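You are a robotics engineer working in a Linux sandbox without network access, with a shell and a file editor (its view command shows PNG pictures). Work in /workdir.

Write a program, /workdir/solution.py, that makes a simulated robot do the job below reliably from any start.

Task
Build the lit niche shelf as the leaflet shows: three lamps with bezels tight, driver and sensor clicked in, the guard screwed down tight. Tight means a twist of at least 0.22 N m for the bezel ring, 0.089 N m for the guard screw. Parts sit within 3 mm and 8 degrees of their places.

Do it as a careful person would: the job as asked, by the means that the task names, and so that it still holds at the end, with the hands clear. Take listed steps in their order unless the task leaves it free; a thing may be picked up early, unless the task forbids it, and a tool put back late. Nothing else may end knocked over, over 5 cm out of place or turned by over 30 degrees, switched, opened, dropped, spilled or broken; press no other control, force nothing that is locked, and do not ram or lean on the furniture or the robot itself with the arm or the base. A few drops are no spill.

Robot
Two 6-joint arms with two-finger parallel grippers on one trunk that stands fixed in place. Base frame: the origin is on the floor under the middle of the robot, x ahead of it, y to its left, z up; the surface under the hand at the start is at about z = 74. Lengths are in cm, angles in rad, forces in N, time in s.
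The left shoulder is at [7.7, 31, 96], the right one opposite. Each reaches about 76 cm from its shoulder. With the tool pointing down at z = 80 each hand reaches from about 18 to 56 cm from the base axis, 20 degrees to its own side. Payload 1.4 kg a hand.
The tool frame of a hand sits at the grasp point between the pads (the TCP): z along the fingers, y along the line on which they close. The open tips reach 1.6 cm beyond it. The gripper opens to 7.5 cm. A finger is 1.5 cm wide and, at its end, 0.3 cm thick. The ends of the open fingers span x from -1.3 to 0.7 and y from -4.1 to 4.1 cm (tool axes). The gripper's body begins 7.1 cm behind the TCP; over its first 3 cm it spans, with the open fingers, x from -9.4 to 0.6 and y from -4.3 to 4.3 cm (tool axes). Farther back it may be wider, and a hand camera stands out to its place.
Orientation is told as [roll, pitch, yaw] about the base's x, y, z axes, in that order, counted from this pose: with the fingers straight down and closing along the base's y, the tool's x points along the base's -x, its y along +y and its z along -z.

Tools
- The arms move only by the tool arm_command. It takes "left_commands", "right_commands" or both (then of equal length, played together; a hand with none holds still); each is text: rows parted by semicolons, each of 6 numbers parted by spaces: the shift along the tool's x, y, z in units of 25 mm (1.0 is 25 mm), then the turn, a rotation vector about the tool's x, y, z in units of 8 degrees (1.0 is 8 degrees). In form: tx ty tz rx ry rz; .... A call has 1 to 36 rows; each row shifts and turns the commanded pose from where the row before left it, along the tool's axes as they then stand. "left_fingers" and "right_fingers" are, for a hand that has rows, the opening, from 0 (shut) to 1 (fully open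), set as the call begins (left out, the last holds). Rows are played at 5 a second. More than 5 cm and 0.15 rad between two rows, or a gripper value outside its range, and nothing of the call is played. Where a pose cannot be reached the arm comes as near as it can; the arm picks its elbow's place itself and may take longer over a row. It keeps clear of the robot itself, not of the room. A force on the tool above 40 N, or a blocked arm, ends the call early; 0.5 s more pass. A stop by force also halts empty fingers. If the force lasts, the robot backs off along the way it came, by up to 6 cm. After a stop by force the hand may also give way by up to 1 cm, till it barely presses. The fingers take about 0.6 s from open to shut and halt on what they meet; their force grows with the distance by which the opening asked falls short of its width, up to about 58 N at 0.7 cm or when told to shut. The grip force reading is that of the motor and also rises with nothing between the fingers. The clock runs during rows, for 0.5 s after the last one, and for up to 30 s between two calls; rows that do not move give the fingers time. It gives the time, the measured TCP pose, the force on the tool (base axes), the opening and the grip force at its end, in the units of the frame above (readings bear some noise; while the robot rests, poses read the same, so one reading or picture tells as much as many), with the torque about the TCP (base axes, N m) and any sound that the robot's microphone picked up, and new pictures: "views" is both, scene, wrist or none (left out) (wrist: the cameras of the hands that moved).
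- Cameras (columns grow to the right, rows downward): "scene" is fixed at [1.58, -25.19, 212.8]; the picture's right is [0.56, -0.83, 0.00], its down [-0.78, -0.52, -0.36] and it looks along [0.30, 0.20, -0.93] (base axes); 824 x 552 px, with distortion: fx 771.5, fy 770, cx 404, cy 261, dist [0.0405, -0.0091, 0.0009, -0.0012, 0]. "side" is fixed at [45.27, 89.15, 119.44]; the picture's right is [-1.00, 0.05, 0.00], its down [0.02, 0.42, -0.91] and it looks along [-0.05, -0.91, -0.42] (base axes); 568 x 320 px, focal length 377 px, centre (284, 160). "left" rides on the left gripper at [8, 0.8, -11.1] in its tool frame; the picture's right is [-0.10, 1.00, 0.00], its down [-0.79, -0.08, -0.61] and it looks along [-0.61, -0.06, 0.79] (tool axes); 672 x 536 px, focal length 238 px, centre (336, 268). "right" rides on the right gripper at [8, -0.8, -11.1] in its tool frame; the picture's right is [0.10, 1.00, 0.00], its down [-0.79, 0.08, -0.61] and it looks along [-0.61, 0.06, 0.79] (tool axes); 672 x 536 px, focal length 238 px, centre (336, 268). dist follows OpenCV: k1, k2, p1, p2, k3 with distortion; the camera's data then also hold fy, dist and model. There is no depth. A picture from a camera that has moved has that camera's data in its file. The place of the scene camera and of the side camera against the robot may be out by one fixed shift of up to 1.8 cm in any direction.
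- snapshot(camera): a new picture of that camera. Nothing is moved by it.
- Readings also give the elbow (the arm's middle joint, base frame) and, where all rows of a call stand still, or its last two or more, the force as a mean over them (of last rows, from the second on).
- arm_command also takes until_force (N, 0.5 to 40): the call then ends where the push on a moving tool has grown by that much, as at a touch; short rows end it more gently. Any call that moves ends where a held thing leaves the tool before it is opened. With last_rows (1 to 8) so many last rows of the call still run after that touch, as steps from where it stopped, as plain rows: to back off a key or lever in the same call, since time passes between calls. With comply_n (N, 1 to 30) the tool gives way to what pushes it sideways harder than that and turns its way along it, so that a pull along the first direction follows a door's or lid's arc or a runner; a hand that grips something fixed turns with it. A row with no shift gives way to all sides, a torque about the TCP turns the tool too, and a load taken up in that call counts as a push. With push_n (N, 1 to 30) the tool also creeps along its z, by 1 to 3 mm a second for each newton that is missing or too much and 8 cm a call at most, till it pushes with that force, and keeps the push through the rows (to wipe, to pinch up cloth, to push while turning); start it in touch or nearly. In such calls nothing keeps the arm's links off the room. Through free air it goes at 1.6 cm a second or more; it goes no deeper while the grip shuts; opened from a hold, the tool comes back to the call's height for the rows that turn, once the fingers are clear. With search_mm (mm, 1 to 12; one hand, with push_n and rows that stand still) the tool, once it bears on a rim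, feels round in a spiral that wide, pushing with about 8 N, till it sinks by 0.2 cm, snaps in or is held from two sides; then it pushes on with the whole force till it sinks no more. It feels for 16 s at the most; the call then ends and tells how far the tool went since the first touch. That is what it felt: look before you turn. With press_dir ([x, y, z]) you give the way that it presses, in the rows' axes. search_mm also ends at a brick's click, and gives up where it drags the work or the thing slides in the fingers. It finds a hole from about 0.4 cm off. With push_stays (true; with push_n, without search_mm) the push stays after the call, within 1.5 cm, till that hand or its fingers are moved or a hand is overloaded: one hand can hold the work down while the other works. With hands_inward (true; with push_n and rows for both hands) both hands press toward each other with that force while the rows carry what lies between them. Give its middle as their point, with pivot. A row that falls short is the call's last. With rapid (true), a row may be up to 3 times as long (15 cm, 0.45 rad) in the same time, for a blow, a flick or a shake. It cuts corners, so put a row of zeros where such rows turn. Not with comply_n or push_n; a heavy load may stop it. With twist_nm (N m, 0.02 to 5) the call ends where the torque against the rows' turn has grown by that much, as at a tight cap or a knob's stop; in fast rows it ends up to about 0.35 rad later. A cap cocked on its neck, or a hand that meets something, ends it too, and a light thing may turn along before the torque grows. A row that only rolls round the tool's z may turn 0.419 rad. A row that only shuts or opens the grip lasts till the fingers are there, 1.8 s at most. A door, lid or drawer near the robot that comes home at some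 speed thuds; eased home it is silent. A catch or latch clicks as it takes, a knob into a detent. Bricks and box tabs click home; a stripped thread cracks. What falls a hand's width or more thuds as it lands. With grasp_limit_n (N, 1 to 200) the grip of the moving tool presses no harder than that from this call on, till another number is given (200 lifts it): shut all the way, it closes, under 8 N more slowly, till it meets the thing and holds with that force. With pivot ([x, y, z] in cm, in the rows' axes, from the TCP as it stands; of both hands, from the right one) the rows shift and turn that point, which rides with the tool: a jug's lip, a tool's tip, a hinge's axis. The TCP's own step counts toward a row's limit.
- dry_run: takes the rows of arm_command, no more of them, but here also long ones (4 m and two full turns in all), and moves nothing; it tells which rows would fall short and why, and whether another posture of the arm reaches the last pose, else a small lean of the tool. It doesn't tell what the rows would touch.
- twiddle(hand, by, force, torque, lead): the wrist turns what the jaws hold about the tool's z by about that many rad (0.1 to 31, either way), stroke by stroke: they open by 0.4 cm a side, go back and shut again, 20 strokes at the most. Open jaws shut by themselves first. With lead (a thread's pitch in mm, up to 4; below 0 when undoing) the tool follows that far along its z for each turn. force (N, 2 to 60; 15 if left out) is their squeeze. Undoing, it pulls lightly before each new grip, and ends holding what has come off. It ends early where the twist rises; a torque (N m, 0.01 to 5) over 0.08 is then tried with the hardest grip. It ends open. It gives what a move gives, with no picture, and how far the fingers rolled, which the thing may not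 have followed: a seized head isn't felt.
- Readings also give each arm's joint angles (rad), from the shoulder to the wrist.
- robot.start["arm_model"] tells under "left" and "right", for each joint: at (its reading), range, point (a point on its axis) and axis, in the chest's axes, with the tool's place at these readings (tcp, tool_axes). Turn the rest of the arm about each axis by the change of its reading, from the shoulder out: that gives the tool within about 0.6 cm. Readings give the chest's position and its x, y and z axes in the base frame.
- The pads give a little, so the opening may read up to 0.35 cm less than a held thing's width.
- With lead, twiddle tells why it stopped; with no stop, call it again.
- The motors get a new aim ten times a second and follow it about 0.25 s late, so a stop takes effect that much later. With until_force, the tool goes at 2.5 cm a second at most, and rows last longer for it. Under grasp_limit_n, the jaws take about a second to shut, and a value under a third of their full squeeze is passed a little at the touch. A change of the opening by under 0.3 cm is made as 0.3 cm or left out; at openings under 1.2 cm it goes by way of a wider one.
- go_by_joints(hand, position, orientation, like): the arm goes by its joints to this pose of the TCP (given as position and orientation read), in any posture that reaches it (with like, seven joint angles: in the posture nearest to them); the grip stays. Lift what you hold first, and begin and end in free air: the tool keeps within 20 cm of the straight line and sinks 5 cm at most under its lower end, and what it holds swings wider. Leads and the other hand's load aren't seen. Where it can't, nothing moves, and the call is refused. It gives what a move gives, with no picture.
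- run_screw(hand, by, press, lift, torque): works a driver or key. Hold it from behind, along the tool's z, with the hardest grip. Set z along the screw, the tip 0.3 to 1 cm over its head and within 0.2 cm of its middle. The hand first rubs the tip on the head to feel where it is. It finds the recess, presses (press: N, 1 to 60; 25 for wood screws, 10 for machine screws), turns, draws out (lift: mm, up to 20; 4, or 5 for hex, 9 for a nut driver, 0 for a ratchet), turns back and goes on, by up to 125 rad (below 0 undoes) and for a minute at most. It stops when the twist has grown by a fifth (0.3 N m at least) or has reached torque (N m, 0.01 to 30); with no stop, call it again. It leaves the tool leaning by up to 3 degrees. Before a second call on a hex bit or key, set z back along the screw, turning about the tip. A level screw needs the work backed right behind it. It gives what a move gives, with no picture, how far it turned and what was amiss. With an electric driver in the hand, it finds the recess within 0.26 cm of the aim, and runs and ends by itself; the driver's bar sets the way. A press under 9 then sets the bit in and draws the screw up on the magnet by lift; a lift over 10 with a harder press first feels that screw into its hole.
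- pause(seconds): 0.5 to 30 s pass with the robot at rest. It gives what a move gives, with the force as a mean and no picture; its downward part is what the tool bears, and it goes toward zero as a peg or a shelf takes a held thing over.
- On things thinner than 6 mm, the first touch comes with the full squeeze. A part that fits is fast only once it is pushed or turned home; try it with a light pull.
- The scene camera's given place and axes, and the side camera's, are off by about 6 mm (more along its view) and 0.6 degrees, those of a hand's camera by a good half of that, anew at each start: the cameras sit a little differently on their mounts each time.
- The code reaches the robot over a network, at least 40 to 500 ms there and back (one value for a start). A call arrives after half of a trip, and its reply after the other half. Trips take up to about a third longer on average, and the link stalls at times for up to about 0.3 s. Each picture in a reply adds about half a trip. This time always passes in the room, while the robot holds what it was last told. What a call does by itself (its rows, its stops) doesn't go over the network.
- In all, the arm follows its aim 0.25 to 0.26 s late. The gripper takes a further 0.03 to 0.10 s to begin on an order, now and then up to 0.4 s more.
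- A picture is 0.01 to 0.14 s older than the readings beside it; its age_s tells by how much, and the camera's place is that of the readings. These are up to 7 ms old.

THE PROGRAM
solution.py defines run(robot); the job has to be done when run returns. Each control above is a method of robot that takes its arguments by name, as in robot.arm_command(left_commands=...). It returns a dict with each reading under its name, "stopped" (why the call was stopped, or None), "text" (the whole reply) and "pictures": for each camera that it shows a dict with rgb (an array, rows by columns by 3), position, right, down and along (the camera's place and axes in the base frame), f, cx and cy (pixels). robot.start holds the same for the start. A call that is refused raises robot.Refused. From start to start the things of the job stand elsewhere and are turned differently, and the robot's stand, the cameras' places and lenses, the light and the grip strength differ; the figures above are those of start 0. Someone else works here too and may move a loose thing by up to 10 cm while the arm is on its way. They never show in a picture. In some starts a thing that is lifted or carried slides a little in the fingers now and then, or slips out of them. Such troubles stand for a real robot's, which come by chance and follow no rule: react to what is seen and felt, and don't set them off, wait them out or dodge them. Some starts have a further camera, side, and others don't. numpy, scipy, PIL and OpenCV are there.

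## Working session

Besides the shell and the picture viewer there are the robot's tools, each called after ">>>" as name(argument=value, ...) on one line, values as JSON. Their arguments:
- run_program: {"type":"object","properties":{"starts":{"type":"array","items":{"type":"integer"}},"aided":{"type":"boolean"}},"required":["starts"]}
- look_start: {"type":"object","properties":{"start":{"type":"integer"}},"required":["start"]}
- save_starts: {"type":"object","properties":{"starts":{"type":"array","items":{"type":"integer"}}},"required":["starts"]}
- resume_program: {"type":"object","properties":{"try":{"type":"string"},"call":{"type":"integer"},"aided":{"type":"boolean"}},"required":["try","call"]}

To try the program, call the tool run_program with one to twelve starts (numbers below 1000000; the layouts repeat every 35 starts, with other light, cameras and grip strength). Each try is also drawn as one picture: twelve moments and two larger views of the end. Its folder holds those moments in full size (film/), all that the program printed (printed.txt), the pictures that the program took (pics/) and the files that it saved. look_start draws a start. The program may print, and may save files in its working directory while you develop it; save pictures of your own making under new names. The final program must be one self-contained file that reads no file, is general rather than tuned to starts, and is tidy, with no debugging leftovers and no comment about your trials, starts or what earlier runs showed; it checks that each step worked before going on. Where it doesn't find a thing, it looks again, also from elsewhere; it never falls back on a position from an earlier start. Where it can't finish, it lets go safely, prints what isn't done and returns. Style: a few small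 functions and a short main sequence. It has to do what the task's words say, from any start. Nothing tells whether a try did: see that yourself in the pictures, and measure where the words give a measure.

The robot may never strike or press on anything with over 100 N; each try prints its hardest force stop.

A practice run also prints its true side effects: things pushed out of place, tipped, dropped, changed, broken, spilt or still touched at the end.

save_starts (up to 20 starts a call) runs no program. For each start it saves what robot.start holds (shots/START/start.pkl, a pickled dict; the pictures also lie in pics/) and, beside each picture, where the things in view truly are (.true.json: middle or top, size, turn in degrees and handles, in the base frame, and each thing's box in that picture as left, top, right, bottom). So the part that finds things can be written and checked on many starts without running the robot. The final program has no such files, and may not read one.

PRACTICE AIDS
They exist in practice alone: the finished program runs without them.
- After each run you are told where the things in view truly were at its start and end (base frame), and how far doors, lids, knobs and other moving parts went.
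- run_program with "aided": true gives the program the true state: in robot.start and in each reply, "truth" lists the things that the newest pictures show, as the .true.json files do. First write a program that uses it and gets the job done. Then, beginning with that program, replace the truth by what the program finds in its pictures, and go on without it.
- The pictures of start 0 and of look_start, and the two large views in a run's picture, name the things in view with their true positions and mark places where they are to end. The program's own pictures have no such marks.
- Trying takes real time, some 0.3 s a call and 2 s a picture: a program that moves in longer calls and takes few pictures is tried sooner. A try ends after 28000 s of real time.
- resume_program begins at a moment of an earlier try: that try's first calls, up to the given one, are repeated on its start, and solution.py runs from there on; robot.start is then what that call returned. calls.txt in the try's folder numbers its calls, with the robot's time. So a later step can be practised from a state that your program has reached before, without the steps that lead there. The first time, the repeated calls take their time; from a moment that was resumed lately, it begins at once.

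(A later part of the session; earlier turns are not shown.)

>>> run_program(starts=[140,141,142,143,144,145,146,147,148,149,150,151])

```text
start 140: the program ran to its end; ended at 3350 s after 1358 calls; force stops 0; side effects: none; picture: runs/052_start140/film.png
truly, at the start (base frame, cm): niche shelf middle [49.8, -0.9, 75.4], turned -8.0 degrees; lamp housing middle [37.5, 40.0, 76.2], turned -90.0 degrees; light module middle [47.8, 38.8, 76.2], turned 115.0 degrees; diffuser middle [61.2, 41.1, 75.3], turned -63.0 degrees; lamp housing middle [37.5, 31.0, 76.2], turned -90.0 degrees; light module middle [48.3, 15.4, 75.2], turned 24.0 degrees; diffuser middle [59.3, 31.1, 75.5], turned 105.0 degrees; lamp housing middle [37.5, 22.0, 76.2], turned -90.0 degrees; light module middle [47.2, 22.0, 76.2], turned -90.0 degrees; diffuser middle [60.9, 17.5, 75.1], turned -72.0 degrees; driver guard middle [51.6, -27.6, 75.5], turned -93.0 degrees; bezel ring middle [37.7, -22.4, 76.0], turned 82.0 degrees; bezel ring middle [36.3, -30.0, 76.0], turned -93.0 degrees; bezel ring middle [32.5, -43.3, 75.7], turned -165.0 degrees; plug-in driver middle [44.6, -25.2, 76.6], turned -93.0 degrees; touch sensor middle [50.3, -47.8, 75.1], turned 146.0 degrees
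truly, at the end (base frame, cm): niche shelf middle [34.7, -0.3, 75.4], turned 93.0 degrees; lamp housing middle [37.7, 9.4, 76.7], turned 92.0 degrees; light module middle [38.4, 9.5, 77.7], turned 92.0 degrees; diffuser middle [38.4, 9.6, 78.6], turned -59.0 degrees; lamp housing middle [38.2, -0.1, 76.7], turned 93.0 degrees; light module middle [39.3, -9.6, 77.7], turned 93.0 degrees; diffuser middle [38.8, 0.0, 78.6], turned 48.0 degrees; lamp housing middle [38.6, -9.7, 76.7], turned 93.0 degrees; light module middle [38.8, 0.0, 77.7], turned -87.0 degrees; diffuser middle [39.3, -9.6, 78.6], turned -111.0 degrees; driver guard middle [30.1, -3.6, 77.4], turned -87.0 degrees; bezel ring middle [39.3, -9.6, 78.3], turned -5.0 degrees; bezel ring middle [38.8, -0.1, 78.3], turned -168.0 degrees; bezel ring middle [38.4, 9.5, 78.3], turned -7.0 degrees; plug-in driver middle [30.0, -3.7, 76.2], turned 93.0 degrees; touch sensor middle [29.4, 10.3, 76.7], turned 6.0 degrees
Trouble: the touch sensor is not where it was
Trouble: the right arm was stopped: stopped in row 11 (right hand): the held thing left the tool; the commanded pose is now the measured one
Trouble: the touch sensor is not where it was
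Trouble: the right arm was stopped: stopped in row 1 (right hand): the held thing left the tool; the commanded pose is now the measured one
Trouble: the guard screw has moved in the fingers

start 141: the program ran to its end; ended at 4601 s after 1658 calls; force stops 0; side effects: none; picture: runs/052_start141/film.png
truly, at the start (base frame, cm): niche shelf middle [36.1, 4.7, 75.4], turned -86.0 degrees; lamp housing middle [21.6, 46.4, 76.3], turned -97.0 degrees; light module middle [37.2, 45.0, 76.2], turned -90.0 degrees; diffuser middle [51.9, 46.2, 75.2], turned -177.0 degrees; lamp housing middle [42.6, 26.8, 76.2], turned 95.0 degrees; light module middle [53.2, 36.5, 75.2], turned -42.0 degrees; diffuser middle [45.2, 36.0, 75.5], turned -90.0 degrees; lamp housing middle [27.5, 27.0, 76.2], turned -90.0 degrees; light module middle [34.8, 26.6, 76.1], turned -15.0 degrees; diffuser middle [62.3, 27.9, 74.6], turned 95.0 degrees; driver guard middle [41.1, -22.8, 75.5], turned -90.0 degrees; bezel ring middle [26.0, -17.0, 76.0], turned -90.0 degrees; bezel ring middle [50.6, -10.4, 75.6], turned 85.0 degrees; bezel ring middle [21.5, -39.2, 75.7], turned 128.0 degrees; plug-in driver middle [34.0, -20.8, 76.6], turned -90.0 degrees; touch sensor middle [24.3, -25.0, 76.0], turned -169.0 degrees
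truly, at the end (base frame, cm): niche shelf middle [31.9, 4.6, 75.4], turned -88.0 degrees; lamp housing middle [28.7, -5.2, 76.7], turned -87.0 degrees; light module middle [27.7, 4.4, 77.7], turned 93.0 degrees; diffuser middle [51.9, 46.2, 75.2], turned -177.0 degrees; lamp housing middle [28.4, 4.5, 76.7], turned -87.0 degrees; light module middle [28.1, -5.2, 77.7], turned -87.0 degrees; diffuser middle [45.2, 36.0, 75.5], turned -90.0 degrees; lamp housing middle [28.1, 14.1, 76.7], turned -88.0 degrees; light module middle [27.4, 14.0, 77.7], turned 92.0 degrees; diffuser middle [27.5, 14.1, 78.6], turned 38.0 degrees; driver guard middle [41.1, -22.8, 75.5], turned -90.0 degrees; bezel ring middle [26.0, -17.0, 76.0], turned -90.0 degrees; bezel ring middle [50.6, -10.4, 75.6], turned 85.0 degrees; bezel ring middle [21.5, -39.2, 75.7], turned 128.0 degrees; plug-in driver middle [34.0, -20.8, 76.6], turned -90.0 degrees; touch sensor middle [24.3, -25.0, 76.0], turned -169.0 degrees
Trouble: the diffuser does not sit right
Trouble: the fingers did not get the diffuser
Trouble: the fingers did not get the diffuser
Trouble: the diffuser is not where it was
Trouble: the light module is not where it was
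Trouble: no loose light module is in sight
Trouble: no loose light module is in sight
Trouble: no loose lamp housing is in sight
Trouble: no loose lamp housing is in sight
Trouble: no loose lamp housing is in sight
Trouble: no loose lamp housing is in sight
Trouble: no loose lamp housing is in sight
Trouble: no loose lamp housing is in sight
Trouble: no loose lamp housing is in sight
Trouble: no loose lamp housing is in sight
Trouble: no hand reaches far enough
Trouble: no loose lamp housing is in sight
Trouble: no loose lamp housing is in sight
EXC

start 142: the program ran to its end; ended at 3112 s after 1306 calls; force stops 0; side effects: none; picture: runs/052_start142/film.png
truly, at the start (base frame, cm): niche shelf middle [43.2, 0.5, 75.4], turned -4.0 degrees; lamp housing middle [32.4, 44.2, 76.2], turned -90.0 degrees; light module middle [42.2, 44.1, 76.2], turned -90.0 degrees; diffuser middle [59.5, 43.6, 74.6], turned 178.0 degrees; lamp housing middle [32.4, 35.2, 76.2], turned -90.0 degrees; light module middle [42.1, 35.1, 76.2], turned -90.0 degrees; diffuser middle [52.2, 35.5, 75.5], turned -61.0 degrees; lamp housing middle [32.3, 26.2, 76.2], turned -90.0 degrees; light module middle [43.2, 23.2, 76.1], turned 98.0 degrees; diffuser middle [57.4, 25.8, 75.1], turned 126.0 degrees; driver guard middle [46.1, -22.8, 75.5], turned -90.0 degrees; bezel ring middle [32.5, -14.5, 76.0], turned 100.0 degrees; bezel ring middle [31.0, -26.0, 76.0], turned -90.0 degrees; bezel ring middle [26.8, -39.7, 75.7], turned 9.0 degrees; plug-in driver middle [39.0, -20.8, 76.6], turned -90.0 degrees; touch sensor middle [42.2, -37.8, 76.0], turned -22.0 degrees
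truly, at the end (base frame, cm): niche shelf middle [31.5, 5.9, 75.4], turned 88.0 degrees; lamp housing middle [35.4, 15.3, 76.7], turned 87.0 degrees; light module middle [36.1, 15.3, 77.7], turned -93.0 degrees; diffuser middle [36.0, 15.3, 78.6], turned -167.0 degrees; lamp housing middle [35.0, 5.7, 76.7], turned 87.0 degrees; light module middle [35.7, 5.7, 77.7], turned -92.0 degrees; diffuser middle [35.7, 5.6, 78.6], turned 34.0 degrees; lamp housing middle [34.7, -3.9, 76.7], turned 87.0 degrees; light module middle [35.3, -3.9, 77.7], turned 87.0 degrees; diffuser middle [35.4, -3.9, 78.6], turned 50.0 degrees; driver guard middle [26.6, 2.9, 77.4], turned -92.0 degrees; bezel ring middle [35.4, -3.9, 78.3], turned 18.0 degrees; bezel ring middle [35.7, 5.7, 78.3], turned 179.0 degrees; bezel ring middle [36.0, 15.3, 78.3], turned -104.0 degrees; plug-in driver middle [26.6, 2.9, 76.2], turned 88.0 degrees; touch sensor middle [27.1, 16.8, 76.7], turned 63.0 degrees
Trouble: the fingers did not get the guard screw

start 143: the program ran to its end; ended at 3292 s after 1355 calls; force stops 0; side effects: none; picture: runs/052_start143/film.png
truly, at the start (base frame, cm): niche shelf middle [43.4, 1.5, 75.4], turned -2.0 degrees; lamp housing middle [20.3, 42.2, 75.8], turned 110.0 degrees; light module middle [37.4, 39.0, 76.2], turned 83.0 degrees; diffuser middle [50.1, 39.1, 75.5], turned 66.0 degrees; lamp housing middle [27.5, 31.0, 76.2], turned -90.0 degrees; light module middle [37.2, 31.0, 76.2], turned -90.0 degrees; diffuser middle [45.2, 31.0, 75.5], turned -90.0 degrees; lamp housing middle [27.5, 22.0, 76.2], turned -90.0 degrees; light module middle [37.2, 18.0, 75.9], turned -12.0 degrees; diffuser middle [58.3, 19.6,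 74.6], turned 152.0 degrees; driver guard middle [41.1, -27.8, 75.5], turned -90.0 degrees; bezel ring middle [26.8, -15.7, 75.6], turned 66.0 degrees; bezel ring middle [26.0, -31.0, 76.0], turned -90.0 degrees; bezel ring middle [22.3, -41.0, 76.0], turned -104.0 degrees; plug-in driver middle [34.0, -25.8, 76.6], turned -90.0 degrees; touch sensor middle [49.6, -44.6, 75.1], turned 135.0 degrees
truly, at the end (base frame, cm): niche shelf middle [32.1, 0.2, 75.4], turned 91.0 degrees; lamp housing middle [35.5, 9.8, 76.7], turned 91.0 degrees; light module middle [36.1, 9.9, 77.7], turned 91.0 degrees; diffuser middle [36.2, 9.8, 78.6], turned 9.0 degrees; lamp housing middle [35.6, 0.2, 76.7], turned 90.0 degrees; light module middle [36.4, -9.4, 77.7], turned -91.0 degrees; diffuser middle [36.4, 0.2, 78.6], turned -122.0 degrees; lamp housing middle [35.8, -9.4, 76.7], turned 90.0 degrees; light module middle [36.3, 0.2, 77.7], turned 91.0 degrees; diffuser middle [36.4, -9.4, 78.6], turned 101.0 degrees; driver guard middle [27.4, -3.1, 77.4], turned -89.0 degrees; bezel ring middle [36.5, -9.4, 78.3], turned -18.0 degrees; bezel ring middle [36.3, 0.2, 78.3], turned -91.0 degrees; bezel ring middle [36.1, 9.8, 78.3], turned -176.0 degrees; plug-in driver middle [27.4, -3.1, 76.2], turned 91.0 degrees; touch sensor middle [27.1, 10.9, 76.7], turned -174.0 degrees
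Trouble: the lamp housing is not where it was
Trouble: the bezel ring is not where it was

start 144: the program ran to its end; ended at 3365 s after 1489 calls; force stops 0; side effects: none; picture: runs/052_start144/film.png
truly, at the start (base frame, cm): niche shelf middle [46.4, 7.1, 75.4], turned 13.0 degrees; lamp housing middle [38.3, 52.3, 76.2], turned -92.0 degrees; light module middle [47.1, 52.6, 76.2], turned -2.0 degrees; diffuser middle [58.6, 49.5, 75.5], turned 15.0 degrees; lamp housing middle [38.0, 43.3, 76.2], turned -91.0 degrees; light module middle [47.8, 43.0, 76.2], turned -91.0 degrees; diffuser middle [55.7, 40.6, 75.5], turned 98.0 degrees; lamp housing middle [37.8, 34.3, 76.2], turned -91.0 degrees; light module middle [47.6, 34.0, 76.2], turned -91.0 degrees; diffuser middle [60.4, 29.9, 75.2], turned -88.0 degrees; driver guard middle [52.3, -18.6, 75.5], turned -91.0 degrees; bezel ring middle [38.3, -12.3, 76.0], turned -156.0 degrees; bezel ring middle [37.2, -21.6, 76.0], turned -91.0 degrees; bezel ring middle [40.4, -35.0, 75.9], turned 64.0 degrees; plug-in driver middle [45.3, -16.5, 76.6], turned -91.0 degrees; touch sensor middle [42.7, -26.7, 76.0], turned 117.0 degrees
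truly, at the end (base frame, cm): niche shelf middle [33.8, 10.2, 75.4], turned 92.0 degrees; lamp housing middle [37.0, 19.9, 76.7], turned 91.0 degrees; light module middle [37.7, 19.9, 77.7], turned 90.0 degrees; diffuser middle [37.7, 19.8, 78.6], turned 177.0 degrees; lamp housing middle [37.3, 10.3, 76.7], turned 91.0 degrees; light module middle [38.0, 10.3, 77.7], turned 90.0 degrees; diffuser middle [38.0, 10.3, 78.6], turned -154.0 degrees; lamp housing middle [37.7, 0.7, 76.7], turned 91.0 degrees; light module middle [38.3, 0.7, 77.7], turned -90.0 degrees; diffuser middle [38.3, 0.7, 78.6], turned -144.0 degrees; driver guard middle [29.1, 6.9, 77.4], turned -88.0 degrees; bezel ring middle [38.3, 0.7, 78.3], turned -157.0 degrees; bezel ring middle [38.0, 10.3, 78.3], turned -78.0 degrees; bezel ring middle [37.7, 19.9, 78.3], turned -126.0 degrees; plug-in driver middle [29.1, 6.8, 76.2], turned 92.0 degrees; touch sensor middle [28.6, 20.8, 76.7], turned -124.0 degrees
Trouble: the fingers met something beside the shelf
Trouble: the bezel ring is not where it was
Trouble: the bezel ring is not where it was
Trouble: no loose bezel ring is in sight
Trouble: the fingers did not get the guard screw

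start 145: the program ran to its end; ended at 3546 s after 1501 calls; force stops 1, the hardest at 40 N; side effects: none; picture: runs/052_start145/film.png
truly, at the start (base frame, cm): niche shelf middle [58.1, -3.7, 75.4], turned -171.0 degrees; lamp housing middle [40.8, 39.7, 76.2], turned -86.0 degrees; light module middle [55.2, 43.3, 76.1], turned 122.0 degrees; diffuser middle [75.5, 28.8, 74.6], turned -18.0 degrees; lamp housing middle [41.4, 30.7, 76.2], turned -86.0 degrees; light module middle [51.2, 31.4, 76.2], turned -86.0 degrees; diffuser middle [59.1, 32.0, 75.5], turned -86.0 degrees; lamp housing middle [42.1, 21.8, 76.2], turned -86.0 degrees; light module middle [51.8, 22.5, 76.2], turned -86.0 degrees; diffuser middle [66.2, 17.4, 74.6], turned -51.0 degrees; driver guard middle [56.3, -27.7, 75.5], turned -90.0 degrees; bezel ring middle [41.1, -22.0, 76.0], turned -90.0 degrees; bezel ring middle [41.2, -31.0, 76.0], turned -90.0 degrees; bezel ring middle [36.5, -44.0, 75.7], turned 21.0 degrees; plug-in driver middle [49.1, -25.7, 76.6], turned -90.0 degrees; touch sensor middle [47.8, -42.1, 76.0], turned 51.0 degrees
truly, at the end (base frame, cm): niche shelf middle [37.9, -0.2, 75.4], turned 90.0 degrees; lamp housing middle [41.4, 9.4, 76.7], turned 89.0 degrees; light module middle [42.0, 9.3, 77.7], turned -91.0 degrees; diffuser middle [42.0, 9.4, 78.6], turned -89.0 degrees; lamp housing middle [41.4, -0.2, 76.7], turned 89.0 degrees; light module middle [42.1, -0.2, 77.7], turned -91.0 degrees; diffuser middle [42.2, -0.3, 78.6], turned -135.0 degrees; lamp housing middle [41.5, -9.8, 76.7], turned 89.0 degrees; light module middle [42.2, -9.9, 77.7], turned -92.0 degrees; diffuser middle [42.2, -9.8, 78.6], turned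 -86.0 degrees; driver guard middle [33.2, -3.5, 77.4], turned -89.0 degrees; bezel ring middle [42.2, -9.8, 78.3], turned 148.0 degrees; bezel ring middle [42.1, -0.2, 78.3], turned 164.0 degrees; bezel ring middle [42.0, 9.4, 78.3], turned 179.0 degrees; plug-in driver middle [33.1, -3.5, 76.2], turned 91.0 degrees; touch sensor middle [33.0, 10.5, 76.7], turned 153.0 degrees
Trouble: the left arm was stopped: stopped in row 6 (left hand): the held thing left the tool; the commanded pose is now the measured one
Trouble: the right arm was stopped: stopped in row 4 (right hand): the held thing left the tool; the commanded pose is now the measured one
Trouble: the left arm was stopped: stopped in row 4 (left hand): the force on the tool passed its limit at 40 N (the readings are from after the stop); the commanded pose is now the measured one

start 146: the program ran to its end; ended at 3621 s after 1387 calls; force stops 0; side effects: none; picture: runs/052_start146/film.png
truly, at the start (base frame, cm): niche shelf middle [52.9, 12.1, 75.4], turned 2.0 degrees; lamp housing middle [41.6, 49.6, 76.2], turned -86.0 degrees; light module middle [50.2, 54.3, 75.5], turned 112.0 degrees; diffuser middle [59.3, 50.7, 75.5], turned -86.0 degrees; lamp housing middle [42.2, 40.6, 76.2], turned -86.0 degrees; light module middle [54.4, 41.4, 76.1], turned 57.0 degrees; diffuser middle [62.8, 41.9, 75.5], turned -23.0 degrees; lamp housing middle [42.8, 31.6, 76.2], turned -86.0 degrees; light module middle [56.0, 32.3, 76.1], turned -114.0 degrees; diffuser middle [62.8, 33.4, 75.5], turned -87.0 degrees; driver guard middle [56.1, -17.8, 75.5], turned -90.0 degrees; bezel ring middle [41.0, -12.0, 76.0], turned -90.0 degrees; bezel ring middle [41.0, -21.0, 76.0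], turned -90.0 degrees; bezel ring middle [41.6, -32.8, 76.0], turned 109.0 degrees; plug-in driver middle [48.7, -18.7, 76.6], turned -92.0 degrees; touch sensor middle [49.5, -28.5, 76.1], turned -90.0 degrees
truly, at the end (base frame, cm): niche shelf middle [38.6, 10.0, 75.4], turned 89.0 degrees; lamp housing middle [42.2, 19.5, 76.7], turned 89.0 degrees; light module middle [42.9, 19.4, 77.7], turned -92.0 degrees; diffuser middle [42.9, 19.4, 78.6], turned -63.0 degrees; lamp housing middle [42.0, 0.3, 76.7], turned 88.0 degrees; light module middle [42.7, 9.8, 77.7], turned 88.0 degrees; diffuser middle [42.8, 9.9, 78.6], turned -109.0 degrees; lamp housing middle [42.1, 9.9, 76.7], turned 88.0 degrees; light module middle [42.6, 0.2, 77.7], turned -92.0 degrees; diffuser middle [42.6, 0.2, 78.6], turned -132.0 degrees; driver guard middle [33.7, 6.9, 77.4], turned -90.0 degrees; bezel ring middle [42.6, 0.2, 78.3], turned -105.0 degrees; bezel ring middle [42.7, 9.8, 78.3], turned -94.0 degrees; bezel ring middle [42.9, 19.5, 78.3], turned -6.0 degrees; plug-in driver middle [33.7, 6.8, 76.2], turned 89.0 degrees; touch sensor middle [33.9, 20.8, 76.7], turned -4.0 degrees
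Trouble: the fingers did not get the guard screw

start 147: the program ran to its end; ended at 3756 s after 1503 calls; force stops 0; side effects: none; picture: runs/052_start147/film.png
truly, at the start (base frame, cm): niche shelf middle [44.6, 12.7, 75.4], turned 10.0 degrees; lamp housing middle [36.5, 48.3, 76.2], turned -88.0 degrees; light module middle [46.2, 48.7, 76.2], turned -88.0 degrees; diffuser middle [58.1, 49.9, 75.5], turned -122.0 degrees; lamp housing middle [36.8, 39.4, 76.2], turned -88.0 degrees; light module middle [46.5, 39.7, 76.2], turned -88.0 degrees; diffuser middle [54.5, 39.9, 75.5], turned -88.0 degrees; lamp housing middle [37.1, 30.4, 76.2], turned -88.0 degrees; light module middle [45.8, 26.8, 75.8], turned 179.0 degrees; diffuser middle [66.6, 34.4, 74.6], turned 46.0 degrees; driver guard middle [51.1, -17.8, 75.5], turned -90.0 degrees; bezel ring middle [36.0, -12.0, 76.0], turned -90.0 degrees; bezel ring middle [36.5, -22.4, 76.0], turned -90.0 degrees; bezel ring middle [34.2, -31.5, 76.0], turned 80.0 degrees; plug-in driver middle [44.0, -15.8, 76.6], turned -90.0 degrees; touch sensor middle [44.8, -38.5, 75.1], turned 165.0 degrees
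truly, at the end (base frame, cm): niche shelf middle [33.9, 9.2, 75.4], turned 91.0 degrees; lamp housing middle [37.2, 18.9, 76.7], turned 92.0 degrees; light module middle [37.8, 19.0, 77.7], turned -87.0 degrees; diffuser middle [37.8, 18.9, 78.6], turned -95.0 degrees; lamp housing middle [37.4, 9.3, 76.7], turned 92.0 degrees; light module middle [38.3, -0.2, 77.7], turned 93.0 degrees; diffuser middle [38.1, 9.4, 78.6], turned -156.0 degrees; lamp housing middle [37.7, -0.3, 76.7], turned 92.0 degrees; light module middle [38.1, 9.4, 77.7], turned -88.0 degrees; diffuser middle [38.3, -0.2, 78.6], turned 39.0 degrees; driver guard middle [29.2, 5.9, 77.4], turned -88.0 degrees; bezel ring middle [38.3, -0.2, 78.3], turned 149.0 degrees; bezel ring middle [38.1, 9.3, 78.3], turned -105.0 degrees; bezel ring middle [37.8, 19.0, 78.3], turned 76.0 degrees; plug-in driver middle [29.2, 5.9, 76.2], turned 91.0 degrees; touch sensor middle [28.8, 19.9, 76.7], turned 163.0 degrees
Trouble: the fingers did not get the touch sensor
Trouble: the touch sensor is not where it was
Trouble: the fingers did not get the guard screw

start 148: the program ran to its end; ended at 4010 s after 1535 calls; force stops 1, the hardest at 40 N; side effects: none; picture: runs/052_start148/film.png
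truly, at the start (base frame, cm): niche shelf middle [45.8, -0.8, 75.4], turned -89.0 degrees; lamp housing middle [32.0, 44.4, 76.1], turned -117.0 degrees; light module middle [47.8, 44.1, 75.8], turned -171.0 degrees; diffuser middle [55.2, 40.0, 75.5], turned -90.0 degrees; lamp housing middle [37.5, 31.0, 76.2], turned -90.0 degrees; light module middle [56.5, 33.3, 76.1], turned 100.0 degrees; diffuser middle [53.7, 24.6, 75.5], turned -103.0 degrees; lamp housing middle [37.5, 22.0, 76.2], turned -90.0 degrees; light module middle [59.3, 14.2, 75.2], turned -146.0 degrees; diffuser middle [67.7, 21.9, 74.6], turned 164.0 degrees; driver guard middle [51.1, -33.8, 75.5], turned 97.0 degrees; bezel ring middle [60.3, -15.3, 75.1], turned 116.0 degrees; bezel ring middle [36.0, -31.0, 76.0], turned -90.0 degrees; bezel ring middle [34.0, -44.2, 75.9], turned -29.0 degrees; plug-in driver middle [44.0, -25.8, 76.6], turned -90.0 degrees; touch sensor middle [33.1, -37.1, 76.0], turned -36.0 degrees
truly, at the end (base frame, cm): niche shelf middle [34.6, 0.2, 75.4], turned -93.0 degrees; lamp housing middle [30.5, -9.2, 76.7], turned -94.0 degrees; light module middle [29.9, -9.1, 77.7], turned 86.0 degrees; diffuser middle [29.9, -9.1, 78.6], turned 53.0 degrees; lamp housing middle [31.5, 10.0, 76.7], turned -93.0 degrees; light module middle [30.4, 0.4, 77.7], turned -94.0 degrees; diffuser middle [30.4, 0.4, 78.6], turned 79.0 degrees; lamp housing middle [31.0, 0.4, 76.7], turned -94.0 degrees; light module middle [30.9, 10.0, 77.7], turned 87.0 degrees; diffuser middle [30.9, 10.0, 78.6], turned 154.0 degrees; driver guard middle [39.5, 3.1, 77.4], turned -93.0 degrees; bezel ring middle [30.4, 0.5, 78.3], turned -38.0 degrees; bezel ring middle [30.9,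 10.0, 78.3], turned -53.0 degrees; bezel ring middle [29.8, -9.1, 78.3], turned -1.0 degrees; plug-in driver middle [39.5, 3.1, 76.2], turned -93.0 degrees; touch sensor middle [38.7, -10.8, 76.7], turned -9.0 degrees
Trouble: the guard screw does not go in
Trouble: the right arm was stopped: stopped in row 16 (right hand): the held thing left the tool; the commanded pose is now the measured one
Trouble: the fingers do not come down round the guard screw

start 149: the program ran to its end; ended at 3389 s after 1352 calls; force stops 0; side effects: none; picture: runs/052_start149/film.png
truly, at the start (base frame, cm): niche shelf middle [49.2, 6.3, 75.4], turned -5.0 degrees; lamp housing middle [37.7, 50.9, 76.2], turned -90.0 degrees; light module middle [47.5, 50.8, 76.2], turned -90.0 degrees; diffuser middle [60.2, 50.6, 75.5], turned 119.0 degrees; lamp housing middle [37.7, 41.9, 76.2], turned -90.0 degrees; light module middle [47.3, 43.9, 76.2], turned 81.0 degrees; diffuser middle [58.8, 41.0, 75.5], turned -18.0 degrees; lamp housing middle [37.6, 32.9, 76.2], turned -90.0 degrees; light module middle [62.4, 24.9, 75.2], turned 14.0 degrees; diffuser middle [55.4, 32.8, 75.5], turned -90.0 degrees; driver guard middle [50.3, -22.2, 75.5], turned -82.0 degrees; bezel ring middle [36.0, -12.0, 76.0], turned -90.0 degrees; bezel ring middle [37.0, -20.0, 76.0], turned -66.0 degrees; bezel ring middle [33.6, -33.8, 75.8], turned -143.0 degrees; plug-in driver middle [44.0, -15.8, 76.6], turned -90.0 degrees; touch sensor middle [41.8, -32.4, 76.0], turned -95.0 degrees
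truly, at the end (base frame, cm): niche shelf middle [33.5, 10.5, 75.4], turned 91.0 degrees; lamp housing middle [36.9, 20.2, 76.7], turned 90.0 degrees; light module middle [37.8, 10.6, 77.7], turned 90.0 degrees; diffuser middle [37.5, 20.2, 78.6], turned 143.0 degrees; lamp housing middle [37.1, 10.6, 76.7], turned 90.0 degrees; light module middle [37.5, 20.2, 77.7], turned 90.0 degrees; diffuser middle [38.0, 1.0, 78.6], turned -118.0 degrees; lamp housing middle [37.3, 1.0, 76.7], turned 91.0 degrees; light module middle [38.0, 1.0, 77.7], turned -89.0 degrees; diffuser middle [37.8, 10.6, 78.6], turned -148.0 degrees; driver guard middle [28.8, 7.3, 77.4], turned -89.0 degrees; bezel ring middle [38.0, 1.0, 78.3], turned 134.0 degrees; bezel ring middle [37.7, 10.6, 78.3], turned 138.0 degrees; bezel ring middle [37.5, 20.2, 78.3], turned 4.0 degrees; plug-in driver middle [28.8, 7.2, 76.2], turned 91.0 degrees; touch sensor middle [28.5, 21.2, 76.7], turned 31.0 degrees
Trouble: the guard screw does not go in

start 150: the program ran to its end; ended at 2837 s after 1265 calls; force stops 0; side effects: none; picture: runs/052_start150/film.png
truly, at the start (base frame, cm): niche shelf middle [48.4, 3.6, 75.4], turned 165.0 degrees; lamp housing middle [29.9, 46.3, 75.8], turned 50.0 degrees; light module middle [42.4, 47.3, 76.1], turned -39.0 degrees; diffuser middle [66.4, 39.5, 74.6], turned 34.0 degrees; lamp housing middle [37.5, 36.0, 76.2], turned -90.0 degrees; light module middle [45.7, 38.9, 76.1], turned 169.0 degrees; diffuser middle [58.3, 34.9, 75.5], turned 100.0 degrees; lamp housing middle [37.5, 27.0, 76.2], turned -90.0 degrees; light module middle [54.4, 20.5, 75.2], turned 41.0 degrees; diffuser middle [66.7, 27.6, 74.6], turned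 55.0 degrees; driver guard middle [52.0, -24.5, 75.5], turned -97.0 degrees; bezel ring middle [37.7, -17.0, 76.0], turned -97.0 degrees; bezel ring middle [36.6, -25.9, 76.0], turned -97.0 degrees; bezel ring middle [35.6, -34.8, 76.0], turned -97.0 degrees; plug-in driver middle [45.2, -21.7, 76.6], turned -97.0 degrees; touch sensor middle [48.0, -35.6, 76.0], turned 175.0 degrees
truly, at the end (base frame, cm): niche shelf middle [33.6, 4.0, 75.4], turned 89.0 degrees; lamp housing middle [37.2, 13.6, 76.7], turned 89.0 degrees; light module middle [37.7, 4.0, 77.7], turned -91.0 degrees; diffuser middle [38.0, 13.5, 78.6], turned 59.0 degrees; lamp housing middle [37.1, 4.0, 76.7], turned 89.0 degrees; light module middle [37.9, 13.5, 77.7], turned 89.0 degrees; diffuser middle [37.8, 4.0, 78.6], turned 32.0 degrees; lamp housing middle [37.0, -5.6, 76.7], turned 88.0 degrees; light module middle [37.6, -5.7, 77.7], turned 87.0 degrees; diffuser middle [37.6, -5.6, 78.6], turned -108.0 degrees; driver guard middle [28.8, 0.9, 77.4], turned -91.0 degrees; bezel ring middle [37.6, -5.7, 78.3], turned 157.0 degrees; bezel ring middle [37.9, 13.6, 78.3], turned -93.0 degrees; bezel ring middle [37.7, 4.0, 78.3], turned -106.0 degrees; plug-in driver middle [28.7, 0.9, 76.2], turned 89.0 degrees; touch sensor middle [28.9, 14.9, 76.7], turned -87.0 degrees

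start 151: the program ran to its end; ended at 3857 s after 1401 calls; force stops 0; side effects: none; picture: runs/052_start151/film.png
truly, at the start (base frame, cm): niche shelf middle [56.2, 0.5, 75.4], turned 28.0 degrees; lamp housing middle [42.9, 39.4, 76.2], turned -90.0 degrees; light module middle [52.7, 39.4, 76.2], turned -90.0 degrees; diffuser middle [65.1, 38.9, 75.5], turned -89.0 degrees; lamp housing middle [43.0, 30.4, 76.2], turned -90.0 degrees; light module middle [52.7, 30.4, 76.2], turned -90.0 degrees; diffuser middle [60.7, 30.4, 75.5], turned -90.0 degrees; lamp housing middle [43.0, 21.4, 76.2], turned -90.0 degrees; light module middle [52.7, 21.4, 76.2], turned -90.0 degrees; diffuser middle [63.5, 23.4, 75.5], turned -67.0 degrees; driver guard middle [56.8, -24.3, 75.5], turned 89.0 degrees; bezel ring middle [41.4, -21.1, 76.0], turned -93.0 degrees; bezel ring middle [42.3, -29.9, 76.0], turned 91.0 degrees; bezel ring middle [40.2, -43.5, 75.9], turned 36.0 degrees; plug-in driver middle [49.2, -25.3, 76.6], turned -93.0 degrees; touch sensor middle [49.6, -42.5, 76.0], turned 3.0 degrees
truly, at the end (base frame, cm): niche shelf middle [38.0, 0.5, 75.4], turned 91.0 degrees; lamp housing middle [41.7, -21.1, 76.2], turned 91.0 degrees; light module middle [42.0, 10.1, 77.7], turned -90.0 degrees; diffuser middle [42.4, -21.2, 78.0], turned -144.0 degrees; lamp housing middle [41.6, 0.5, 76.7], turned 90.0 degrees; light module middle [42.3, 0.5, 77.7], turned -90.0 degrees; diffuser middle [42.3, 0.4, 78.6], turned -134.0 degrees; lamp housing middle [41.3, 10.1, 76.7], turned 90.0 degrees; light module middle [42.4, -21.1, 77.1], turned -90.0 degrees; diffuser middle [41.9, 10.0, 78.6], turned -44.0 degrees; driver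 guard middle [56.8, -24.3, 75.5], turned 89.0 degrees; bezel ring middle [42.4, -21.1, 78.2], turned -95.0 degrees; bezel ring middle [42.3, -29.8, 76.0], turned 91.0 degrees; bezel ring middle [40.2, -43.5, 75.9], turned 36.0 degrees; plug-in driver middle [49.2, -25.3, 76.6], turned -93.0 degrees; touch sensor middle [49.6, -42.4, 76.0], turned 3.0 degrees
Trouble: the left arm was stopped: stopped in row 5 (left hand): the held thing left the tool; the commanded pose is now the measured one
Trouble: the diffuser does not sit right
Trouble: the bezel ring does not go in
Trouble: the diffuser is not where it was
Trouble: the fingers did not get the diffuser
Trouble: no loose light module is in sight
Trouble: no loose lamp housing is in sight
Trouble: no loose lamp housing is in sight
Trouble: no loose lamp housing is in sight
Trouble: no loose lamp housing is in sight
Trouble: no loose lamp housing is in sight
Trouble: no loose lamp housing is in sight
Trouble: no loose lamp housing is in sight
Trouble: no loose lamp housing is in sight
Trouble: no loose lamp housing is in sight
Trouble: no hand reaches far enough
Trouble: no loose lamp housing is in sight
Trouble: no loose lamp housing is in sight
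Stopped: no loose lamp housing is in sight
Not done: seating a lamp housing, seating a light module, seating a diffuser, seating a bezel ring, fastening a bezel ring, seating a bezel ring, fastening a bezel ring, seating a bezel ring, fastening a bezel ring, seating a touch sensor, fastening a touch sensor, seating a plug-in driver, fastening a plug-in driver, seating a driver guard, seating a guard screw, seating a guard screw, fastening a guard screw, fastening a guard screw
```

```bash
cd /workdir && cat o.sh && grep -n "=====\|TROUBLE" runs/052_start141/out.txt | sed -n 8,26p | cut -c1-120; grep -n "=====\|TROUBLE" runs/052_start151/out.txt | sed -n 9,30p | cut -c1-120
```

```text
#!/bin/bash
# o.sh run_start from to [exclude regex]: print out.txt of runs/<run>_start<n>, e.g. o.sh 036_1 48 200
d=/workdir/runs/${1%_*}_start${1#*_}; awk -v n=${2:-0} -v m=${3:-99999} '(($1+0>=n)&&($1+0<=m))||(m==99999 && !($1~/^[0-9]+$/))' $d/out.txt | grep -v "${4:-learn\|shelf 1.2\|stops so far}" | sed 's/  */ /g; s/\[ /[/g; s/ \]/]/g' | cut -c1-${5:-170}
175: 173 ===== module2 at 447 23:04:22 cpu 42
202: 200 ===== diffuser0 at 518 23:06:00 cpu 48
227: 225    TROUBLE the diffuser does not sit right
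236: 240    TROUBLE the fingers did not get the diffuser
246: 256    TROUBLE the fingers did not get the diffuser
253: 269    TROUBLE the diffuser is not where it was
263: 283 ===== module0 at 724 23:09:40 cpu 73
280: 319    TROUBLE the light module is not where it was
299: 396    TROUBLE no loose light module is in sight
319: 473    TROUBLE no loose light module is in sight
339: 515 ===== housing0 at 1337 23:17:27 cpu 177
368: 623    TROUBLE no loose lamp housing is in sight
397: 728    TROUBLE no loose lamp housing is in sight
426: 834    TROUBLE no loose lamp housing is in sight
453: 936    TROUBLE no loose lamp housing is in sight
480:1034    TROUBLE no loose lamp housing is in sight
508:1134    TROUBLE no loose lamp housing is in sight
537:1238    TROUBLE no loose lamp housing is in sight
563:1335    TROUBLE no loose lamp housing is in sight
185: 202 ===== module2 at 590 23:07:27 cpu 52
212: 228 ===== diffuser0 at 664 23:09:33 cpu 58
239: 253 ===== diffuser1 at 730 23:10:46 cpu 63
267: 281 ===== diffuser2 at 809 23:12:28 cpu 69
294: 309    TROUBLE the diffuser does not sit right
304: 321 ===== ring0 at 915 23:14:53 cpu 79
379: 376    TROUBLE the bezel ring does not go in
389: 393 ===== diffuser0 at 1133 23:23:50 cpu 95
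403: 422    TROUBLE the diffuser is not where it was
422: 482    TROUBLE the fingers did not get the diffuser
438: 512 ===== module0 at 1465 23:28:46 cpu 129
452: 568    TROUBLE no loose light module is in sight
469: 604 ===== housing0 at 1738 23:32:46 cpu 173
488: 670    TROUBLE no loose lamp housing is in sight
509: 740    TROUBLE no loose lamp housing is in sight
530: 812    TROUBLE no loose lamp housing is in sight
551: 882    TROUBLE no loose lamp housing is in sight
572: 952    TROUBLE no loose lamp housing is in sight
593:1024    TROUBLE no loose lamp housing is in sight
615:1096    TROUBLE no loose lamp housing is in sight
636:1166    TROUBLE no loose lamp housing is in sight
656:1232    TROUBLE no loose lamp housing is in sight
```

```bash
cd /workdir; cat src/j_main.py
```

```text
# ---------------------------------------------------------------- the job

TRIES = 12


def clear_hand(rig, arm):
    """Bring a hand into free air, and put down what it still holds."""
    if arm.load and not arm.holds:
        lost = Part(arm.load.kind, arm.pose @ arm.load.pose)
        foot = np.r_[lost.middle[:2], rig.surface(lost.middle)]
        rig.strays.insert(0, Part(lost.kind, lost.kind.resting(turn(yaw_of(lost.pose) * Z), foot)))
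        arm.load, arm.weight = None, 0.0
    if arm.load and arm.load.kind is SHELF:
        arm.straight(raised(arm.pose, SHELF_TOP - 0.5 - (arm.pose @ arm.load.pose)[2, 3]), step=0.5, rest=2)
        let_go(rig, arm)
    if not arm.load:
        arm.open(min(arm.width + 1.5, OPEN))
    with suppress(Stopped):
        arm.straight(arm.within_reach(raised(arm.pose, 4)), step=1.0)
    arm.jump(arm.aloft(arm.pose))
    if arm.load:
        put(rig, arm)


def recover(rig):
    """After trouble: have both hands empty and parked, and see whether the shelf has moved."""
    for _ in range(3):
        with suppress(*MISHAPS):
            for arm in rig.arms:
                if not arm.parked:
                    clear_hand(rig, arm)
            return rig.refind_shelf()
        trace("TROUBLE in recovery", Trouble(LAST[0]))
    if any(arm.holds for arm in rig.arms):
        raise Trouble("a part could not be put down")


def shelf_goal(rig):
    """Where both arms reach all of the shelf: near the table's edge, between the trays."""
    middle = (rig.trays[0][1, 3] + rig.trays[1][1, 3]) / 2
    edge = carry(rig.edge, middle * Y)[0]
    yaw = -PI / 2 if edge < 26 and abs(wrap(yaw_of(rig.shelf) + PI / 2)) < 0.8 else PI / 2
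    return move(max(min(edge + 9, 38), edge + 7.3, 32), middle, SHELF_TOP) @ turn(yaw * Z)


def make_room(rig, goal):
    """Set aside the parts that lie where the shelf is to go."""
    room, shelf = Part(SHELF, goal), Part(SHELF, rig.shelf)

    def in_the_way(part):
        return room.distance(part.middle) < max(part.kind.radius + 0.8, 3.2) and shelf.distance(part.middle) > 0

    false = []
    for _ in range(20):
        rig.survey()
        likely = rig.likely()
        guesses = [guess for guess in likely + [part for part in rig.loose if part.kind in (SCREW, BEZEL) and part not in likely]
                   if in_the_way(guess) and not any(guess.kind is other.kind and same(guess, other, False) for other in false)]
        if not guesses:
            return
        for guess in guesses:
            score, part = examine(rig, guess)
            if score > 0 and in_the_way(part):
                rig.bare &= room.distance(GRID) > 3
                fetch(rig, part, None)
                break
            false.append(guess)
    raise Trouble("there is no room for the shelf")


def move_shelf(rig):
    goal, shelf = shelf_goal(rig), Part(SHELF, rig.shelf)
    trace("goal", goal[:3, 3], yaw_of(goal), "from", shelf.pose[:3, 3], yaw_of(shelf.pose))
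    make_room(rig, goal)
    arm, grasp, _, _ = plan(rig, shelf, goal)
    pick(rig, arm, shelf, grasp)
    path = np.array([between(shelf.pose, goal, t) for t in np.linspace(0, 1, 25)])
    underside = shifted(move(), span(15, 1), span(8.5, 0.85))[:, :3, 3]
    lift = Ground(rig, shelf).under(carry_all(path, underside)).max() - TABLE + 1.5
    arm.send([arm.aim_at(raised(path[0], z) @ inv(arm.load.pose)) for z in np.linspace(0, lift, 6)], rest=1)
    lift += np.clip(raised(path[0], lift)[2, 3] - carry(arm.pose @ arm.load.pose, underside)[:, 2].min(), 0, 2.5)  # the arm sags
    trace("lifted", lift, arm.width, arm.reply[arm.side + "_contact_force"], (arm.pose @ arm.load.pose - path[0])[:3, 3])
    check_hold(arm)
    arm.send([arm.aim_at(raised(T, lift) @ inv(arm.load.pose)) for T in np.r_[path[[0, 0]], path]])
    check_hold(arm)
    arm.lower(raised(goal, -0.5) @ inv(arm.load.pose), lift)
    rig.put_shelf(let_go(rig, arm).pose, 1.0, 0.05)
    rig.study_shelf()


def sits(rig, kind, seat, over):
    """Whether a part sits in its seat, or this far over it."""
    arm, place = vantage(rig, kind, carry(rig.shelf, seat[:3, 3] + over * Z))
    arm.travel(place, width=OPEN)
    rig.sight_shelf(arm, arm.look(), Part(kind, rig.shelf @ seat))
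    with suppress(Trouble):
        check_seat(rig, arm, kind, seat, over)
        return True
    return False


def already_in(rig, part, seat):
    """The seat, turned as the part is, if the part that was just examined sits in it; else None."""
    kind = part.kind
    seat = min(likes(kind, seat), key=lambda T: norm(step_of(inv(rig.shelf @ T) @ part.pose)[3:]))
    away = norm((rig.shelf @ raised(seat, kind.short) - part.pose)[:3, 3] * [1, 1, kind is not SCREW])
    return seat if away < (1.2 if kind is SCREW else 0.7) and sits(rig, kind, seat, kind.short) else None


def fetch(rig, part, seat):
    """Gives the arm that holds the part ready for its seat, or None if the part could only be brought to a better place."""
    if open_corner(rig, part):
        return None
    if part.kind is SCREW and not part.lies and rig.surface(part.middle) < SHELF_TOP and rig.missed(part) % 3 < 2:
        if gap(rig.trays[1] @ move(*SCREW_BLOCK), (1.5, 3.2), part.middle) > 0:
            with suppress(Unreachable):
                return rake(rig, part, topple=True)     # from above, one can't tell which of its ends is up
    try:
        arm, grasp, stage, risk = plan(rig, part, seat)
    except Unreachable:
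        return rake(rig, part)
    remote, small = norm(part.middle[:2] - arm.shoulder), part.kind is SCREW
    if (remote > 60 and risk > 6 + 3 * small) or (remote > 64.5 and small):
        with suppress(Unreachable):
            return rake(rig, part)
    return arm if pick(rig, arm, part, grasp) and stage is None else put(rig, arm, stage)


def install(rig, arm, seat):
    """Put the load into a seat; gives the seat, turned as the part is."""
    kind, seat = arm.load.kind, bring(rig, arm, seat)
    (insert_screw if kind is SCREW else insert)(rig, arm, seat)
    let_go(rig, arm)
    check_seat(rig, arm, kind, raised(seat, -kind.short), kind.short)
    rig.strays.pop(0)
    return raised(seat, -kind.short)


def still_seated(rig, part):
    """Look whether a part that isn't fast has stayed in its seat. If not, it counts as loose again."""
    if sits(rig, part.kind, part.pose, part.kind.short):
        return True
    rig.fitted.remove(part)
    rig.strays.insert(0, Part(part.kind, rig.shelf @ part.pose))
    return False


def seat_part(rig, kind, seat):
    """Find a part and bring it to its seat, if need be by way of the table."""
    beneath = [part for part in rig.fitted if part.distance(seat[:3, 3]) < 2 and not part.fast and rig.wanted(SCREW) == 2][-1:]
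    fallen = [part for part in rig.strays if part.kind is kind is SCREW and part.distance(carry(rig.shelf, seat[:3, 3])) < 1.2]
    if fallen:
        rig.strays = [part for part in rig.strays if part not in fallen]
        if sits(rig, kind, seat, kind.short):
            return rig.fitted.append(Part(kind, seat))
        sweep_tab(rig, seat)
    for _ in range(14):
        part = find(rig, kind)
        pose = already_in(rig, part, seat)
        if pose is None and rig.troubles and beneath:   # the trouble may have upset the part beneath
            if kind is not SCREW and part.distance(carry(rig.shelf, seat[:3, 3])) < 2:
                fetch(rig, part, None)
                continue
            if not still_seated(rig, beneath.pop()):
                return
        if pose is None and (arm := fetch(rig, part, rig.shelf @ seat)):
            pose = install(rig, arm, seat)
        if pose is not None:
            return rig.fitted.append(Part(kind, pose))
    raise Trouble(f"the {kind.name} can't be taken the right way up")


def fasten(rig, part):
    """Screw or click a seated part home."""
    if rig.troubles and part.turned < 5 and not still_seated(rig, part):
        return
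    {BEZEL: tighten_bezel, SCREW: tighten_screw}.get(part.kind, click_in)(rig, part)
    part.fast = True


def steps_left(rig):
    """What remains to be done, in the leaflet's order, each with its name. Both screws go in before they are tightened."""
    steps, last = [], []
    for kind in PARTS:
        for seat in kind.seats:
            part = rig.seated(kind, seat)
            if part is None:
                steps.append((f"seating a {kind.name}", seat_part, kind, seat))
            if kind.short and not (part and part.fast):
                (last if kind is SCREW else steps).append((f"fastening a {kind.name}", fasten, part))
    return steps + last


def persist(rig, step, *arguments):
    """Do a step, trying again after trouble."""
    for rig.troubles in range(TRIES):
        try:
            return step(rig, *arguments)
        except MISHAPS as trouble:
            trace("TROUBLE", trouble)
            print("Trouble:", trouble)
            last = trouble
            recover(rig)
            if rig.late:
                break
    raise Trouble(last)


def build(rig):
    persist(rig, Rig.calibrate)
    persist(rig, move_shelf)
    for _ in range(2 * len(steps_left(rig))):
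        for _, step, *arguments in steps_left(rig)[:1]:
            persist(rig, step, *arguments)


def run(robot):
    rig = Rig(robot)
    trace("rig", rig)
    try:
        build(rig)
    except MISHAPS as trouble:
        print("Stopped:", trouble)
    for arm in rig.arms:
        with suppress(*MISHAPS):
            if arm.load:
                clear_hand(rig, arm)
            arm.park()
    if steps_left(rig):
        print("Not done:", ", ".join(name for name, *_ in steps_left(rig)))
```

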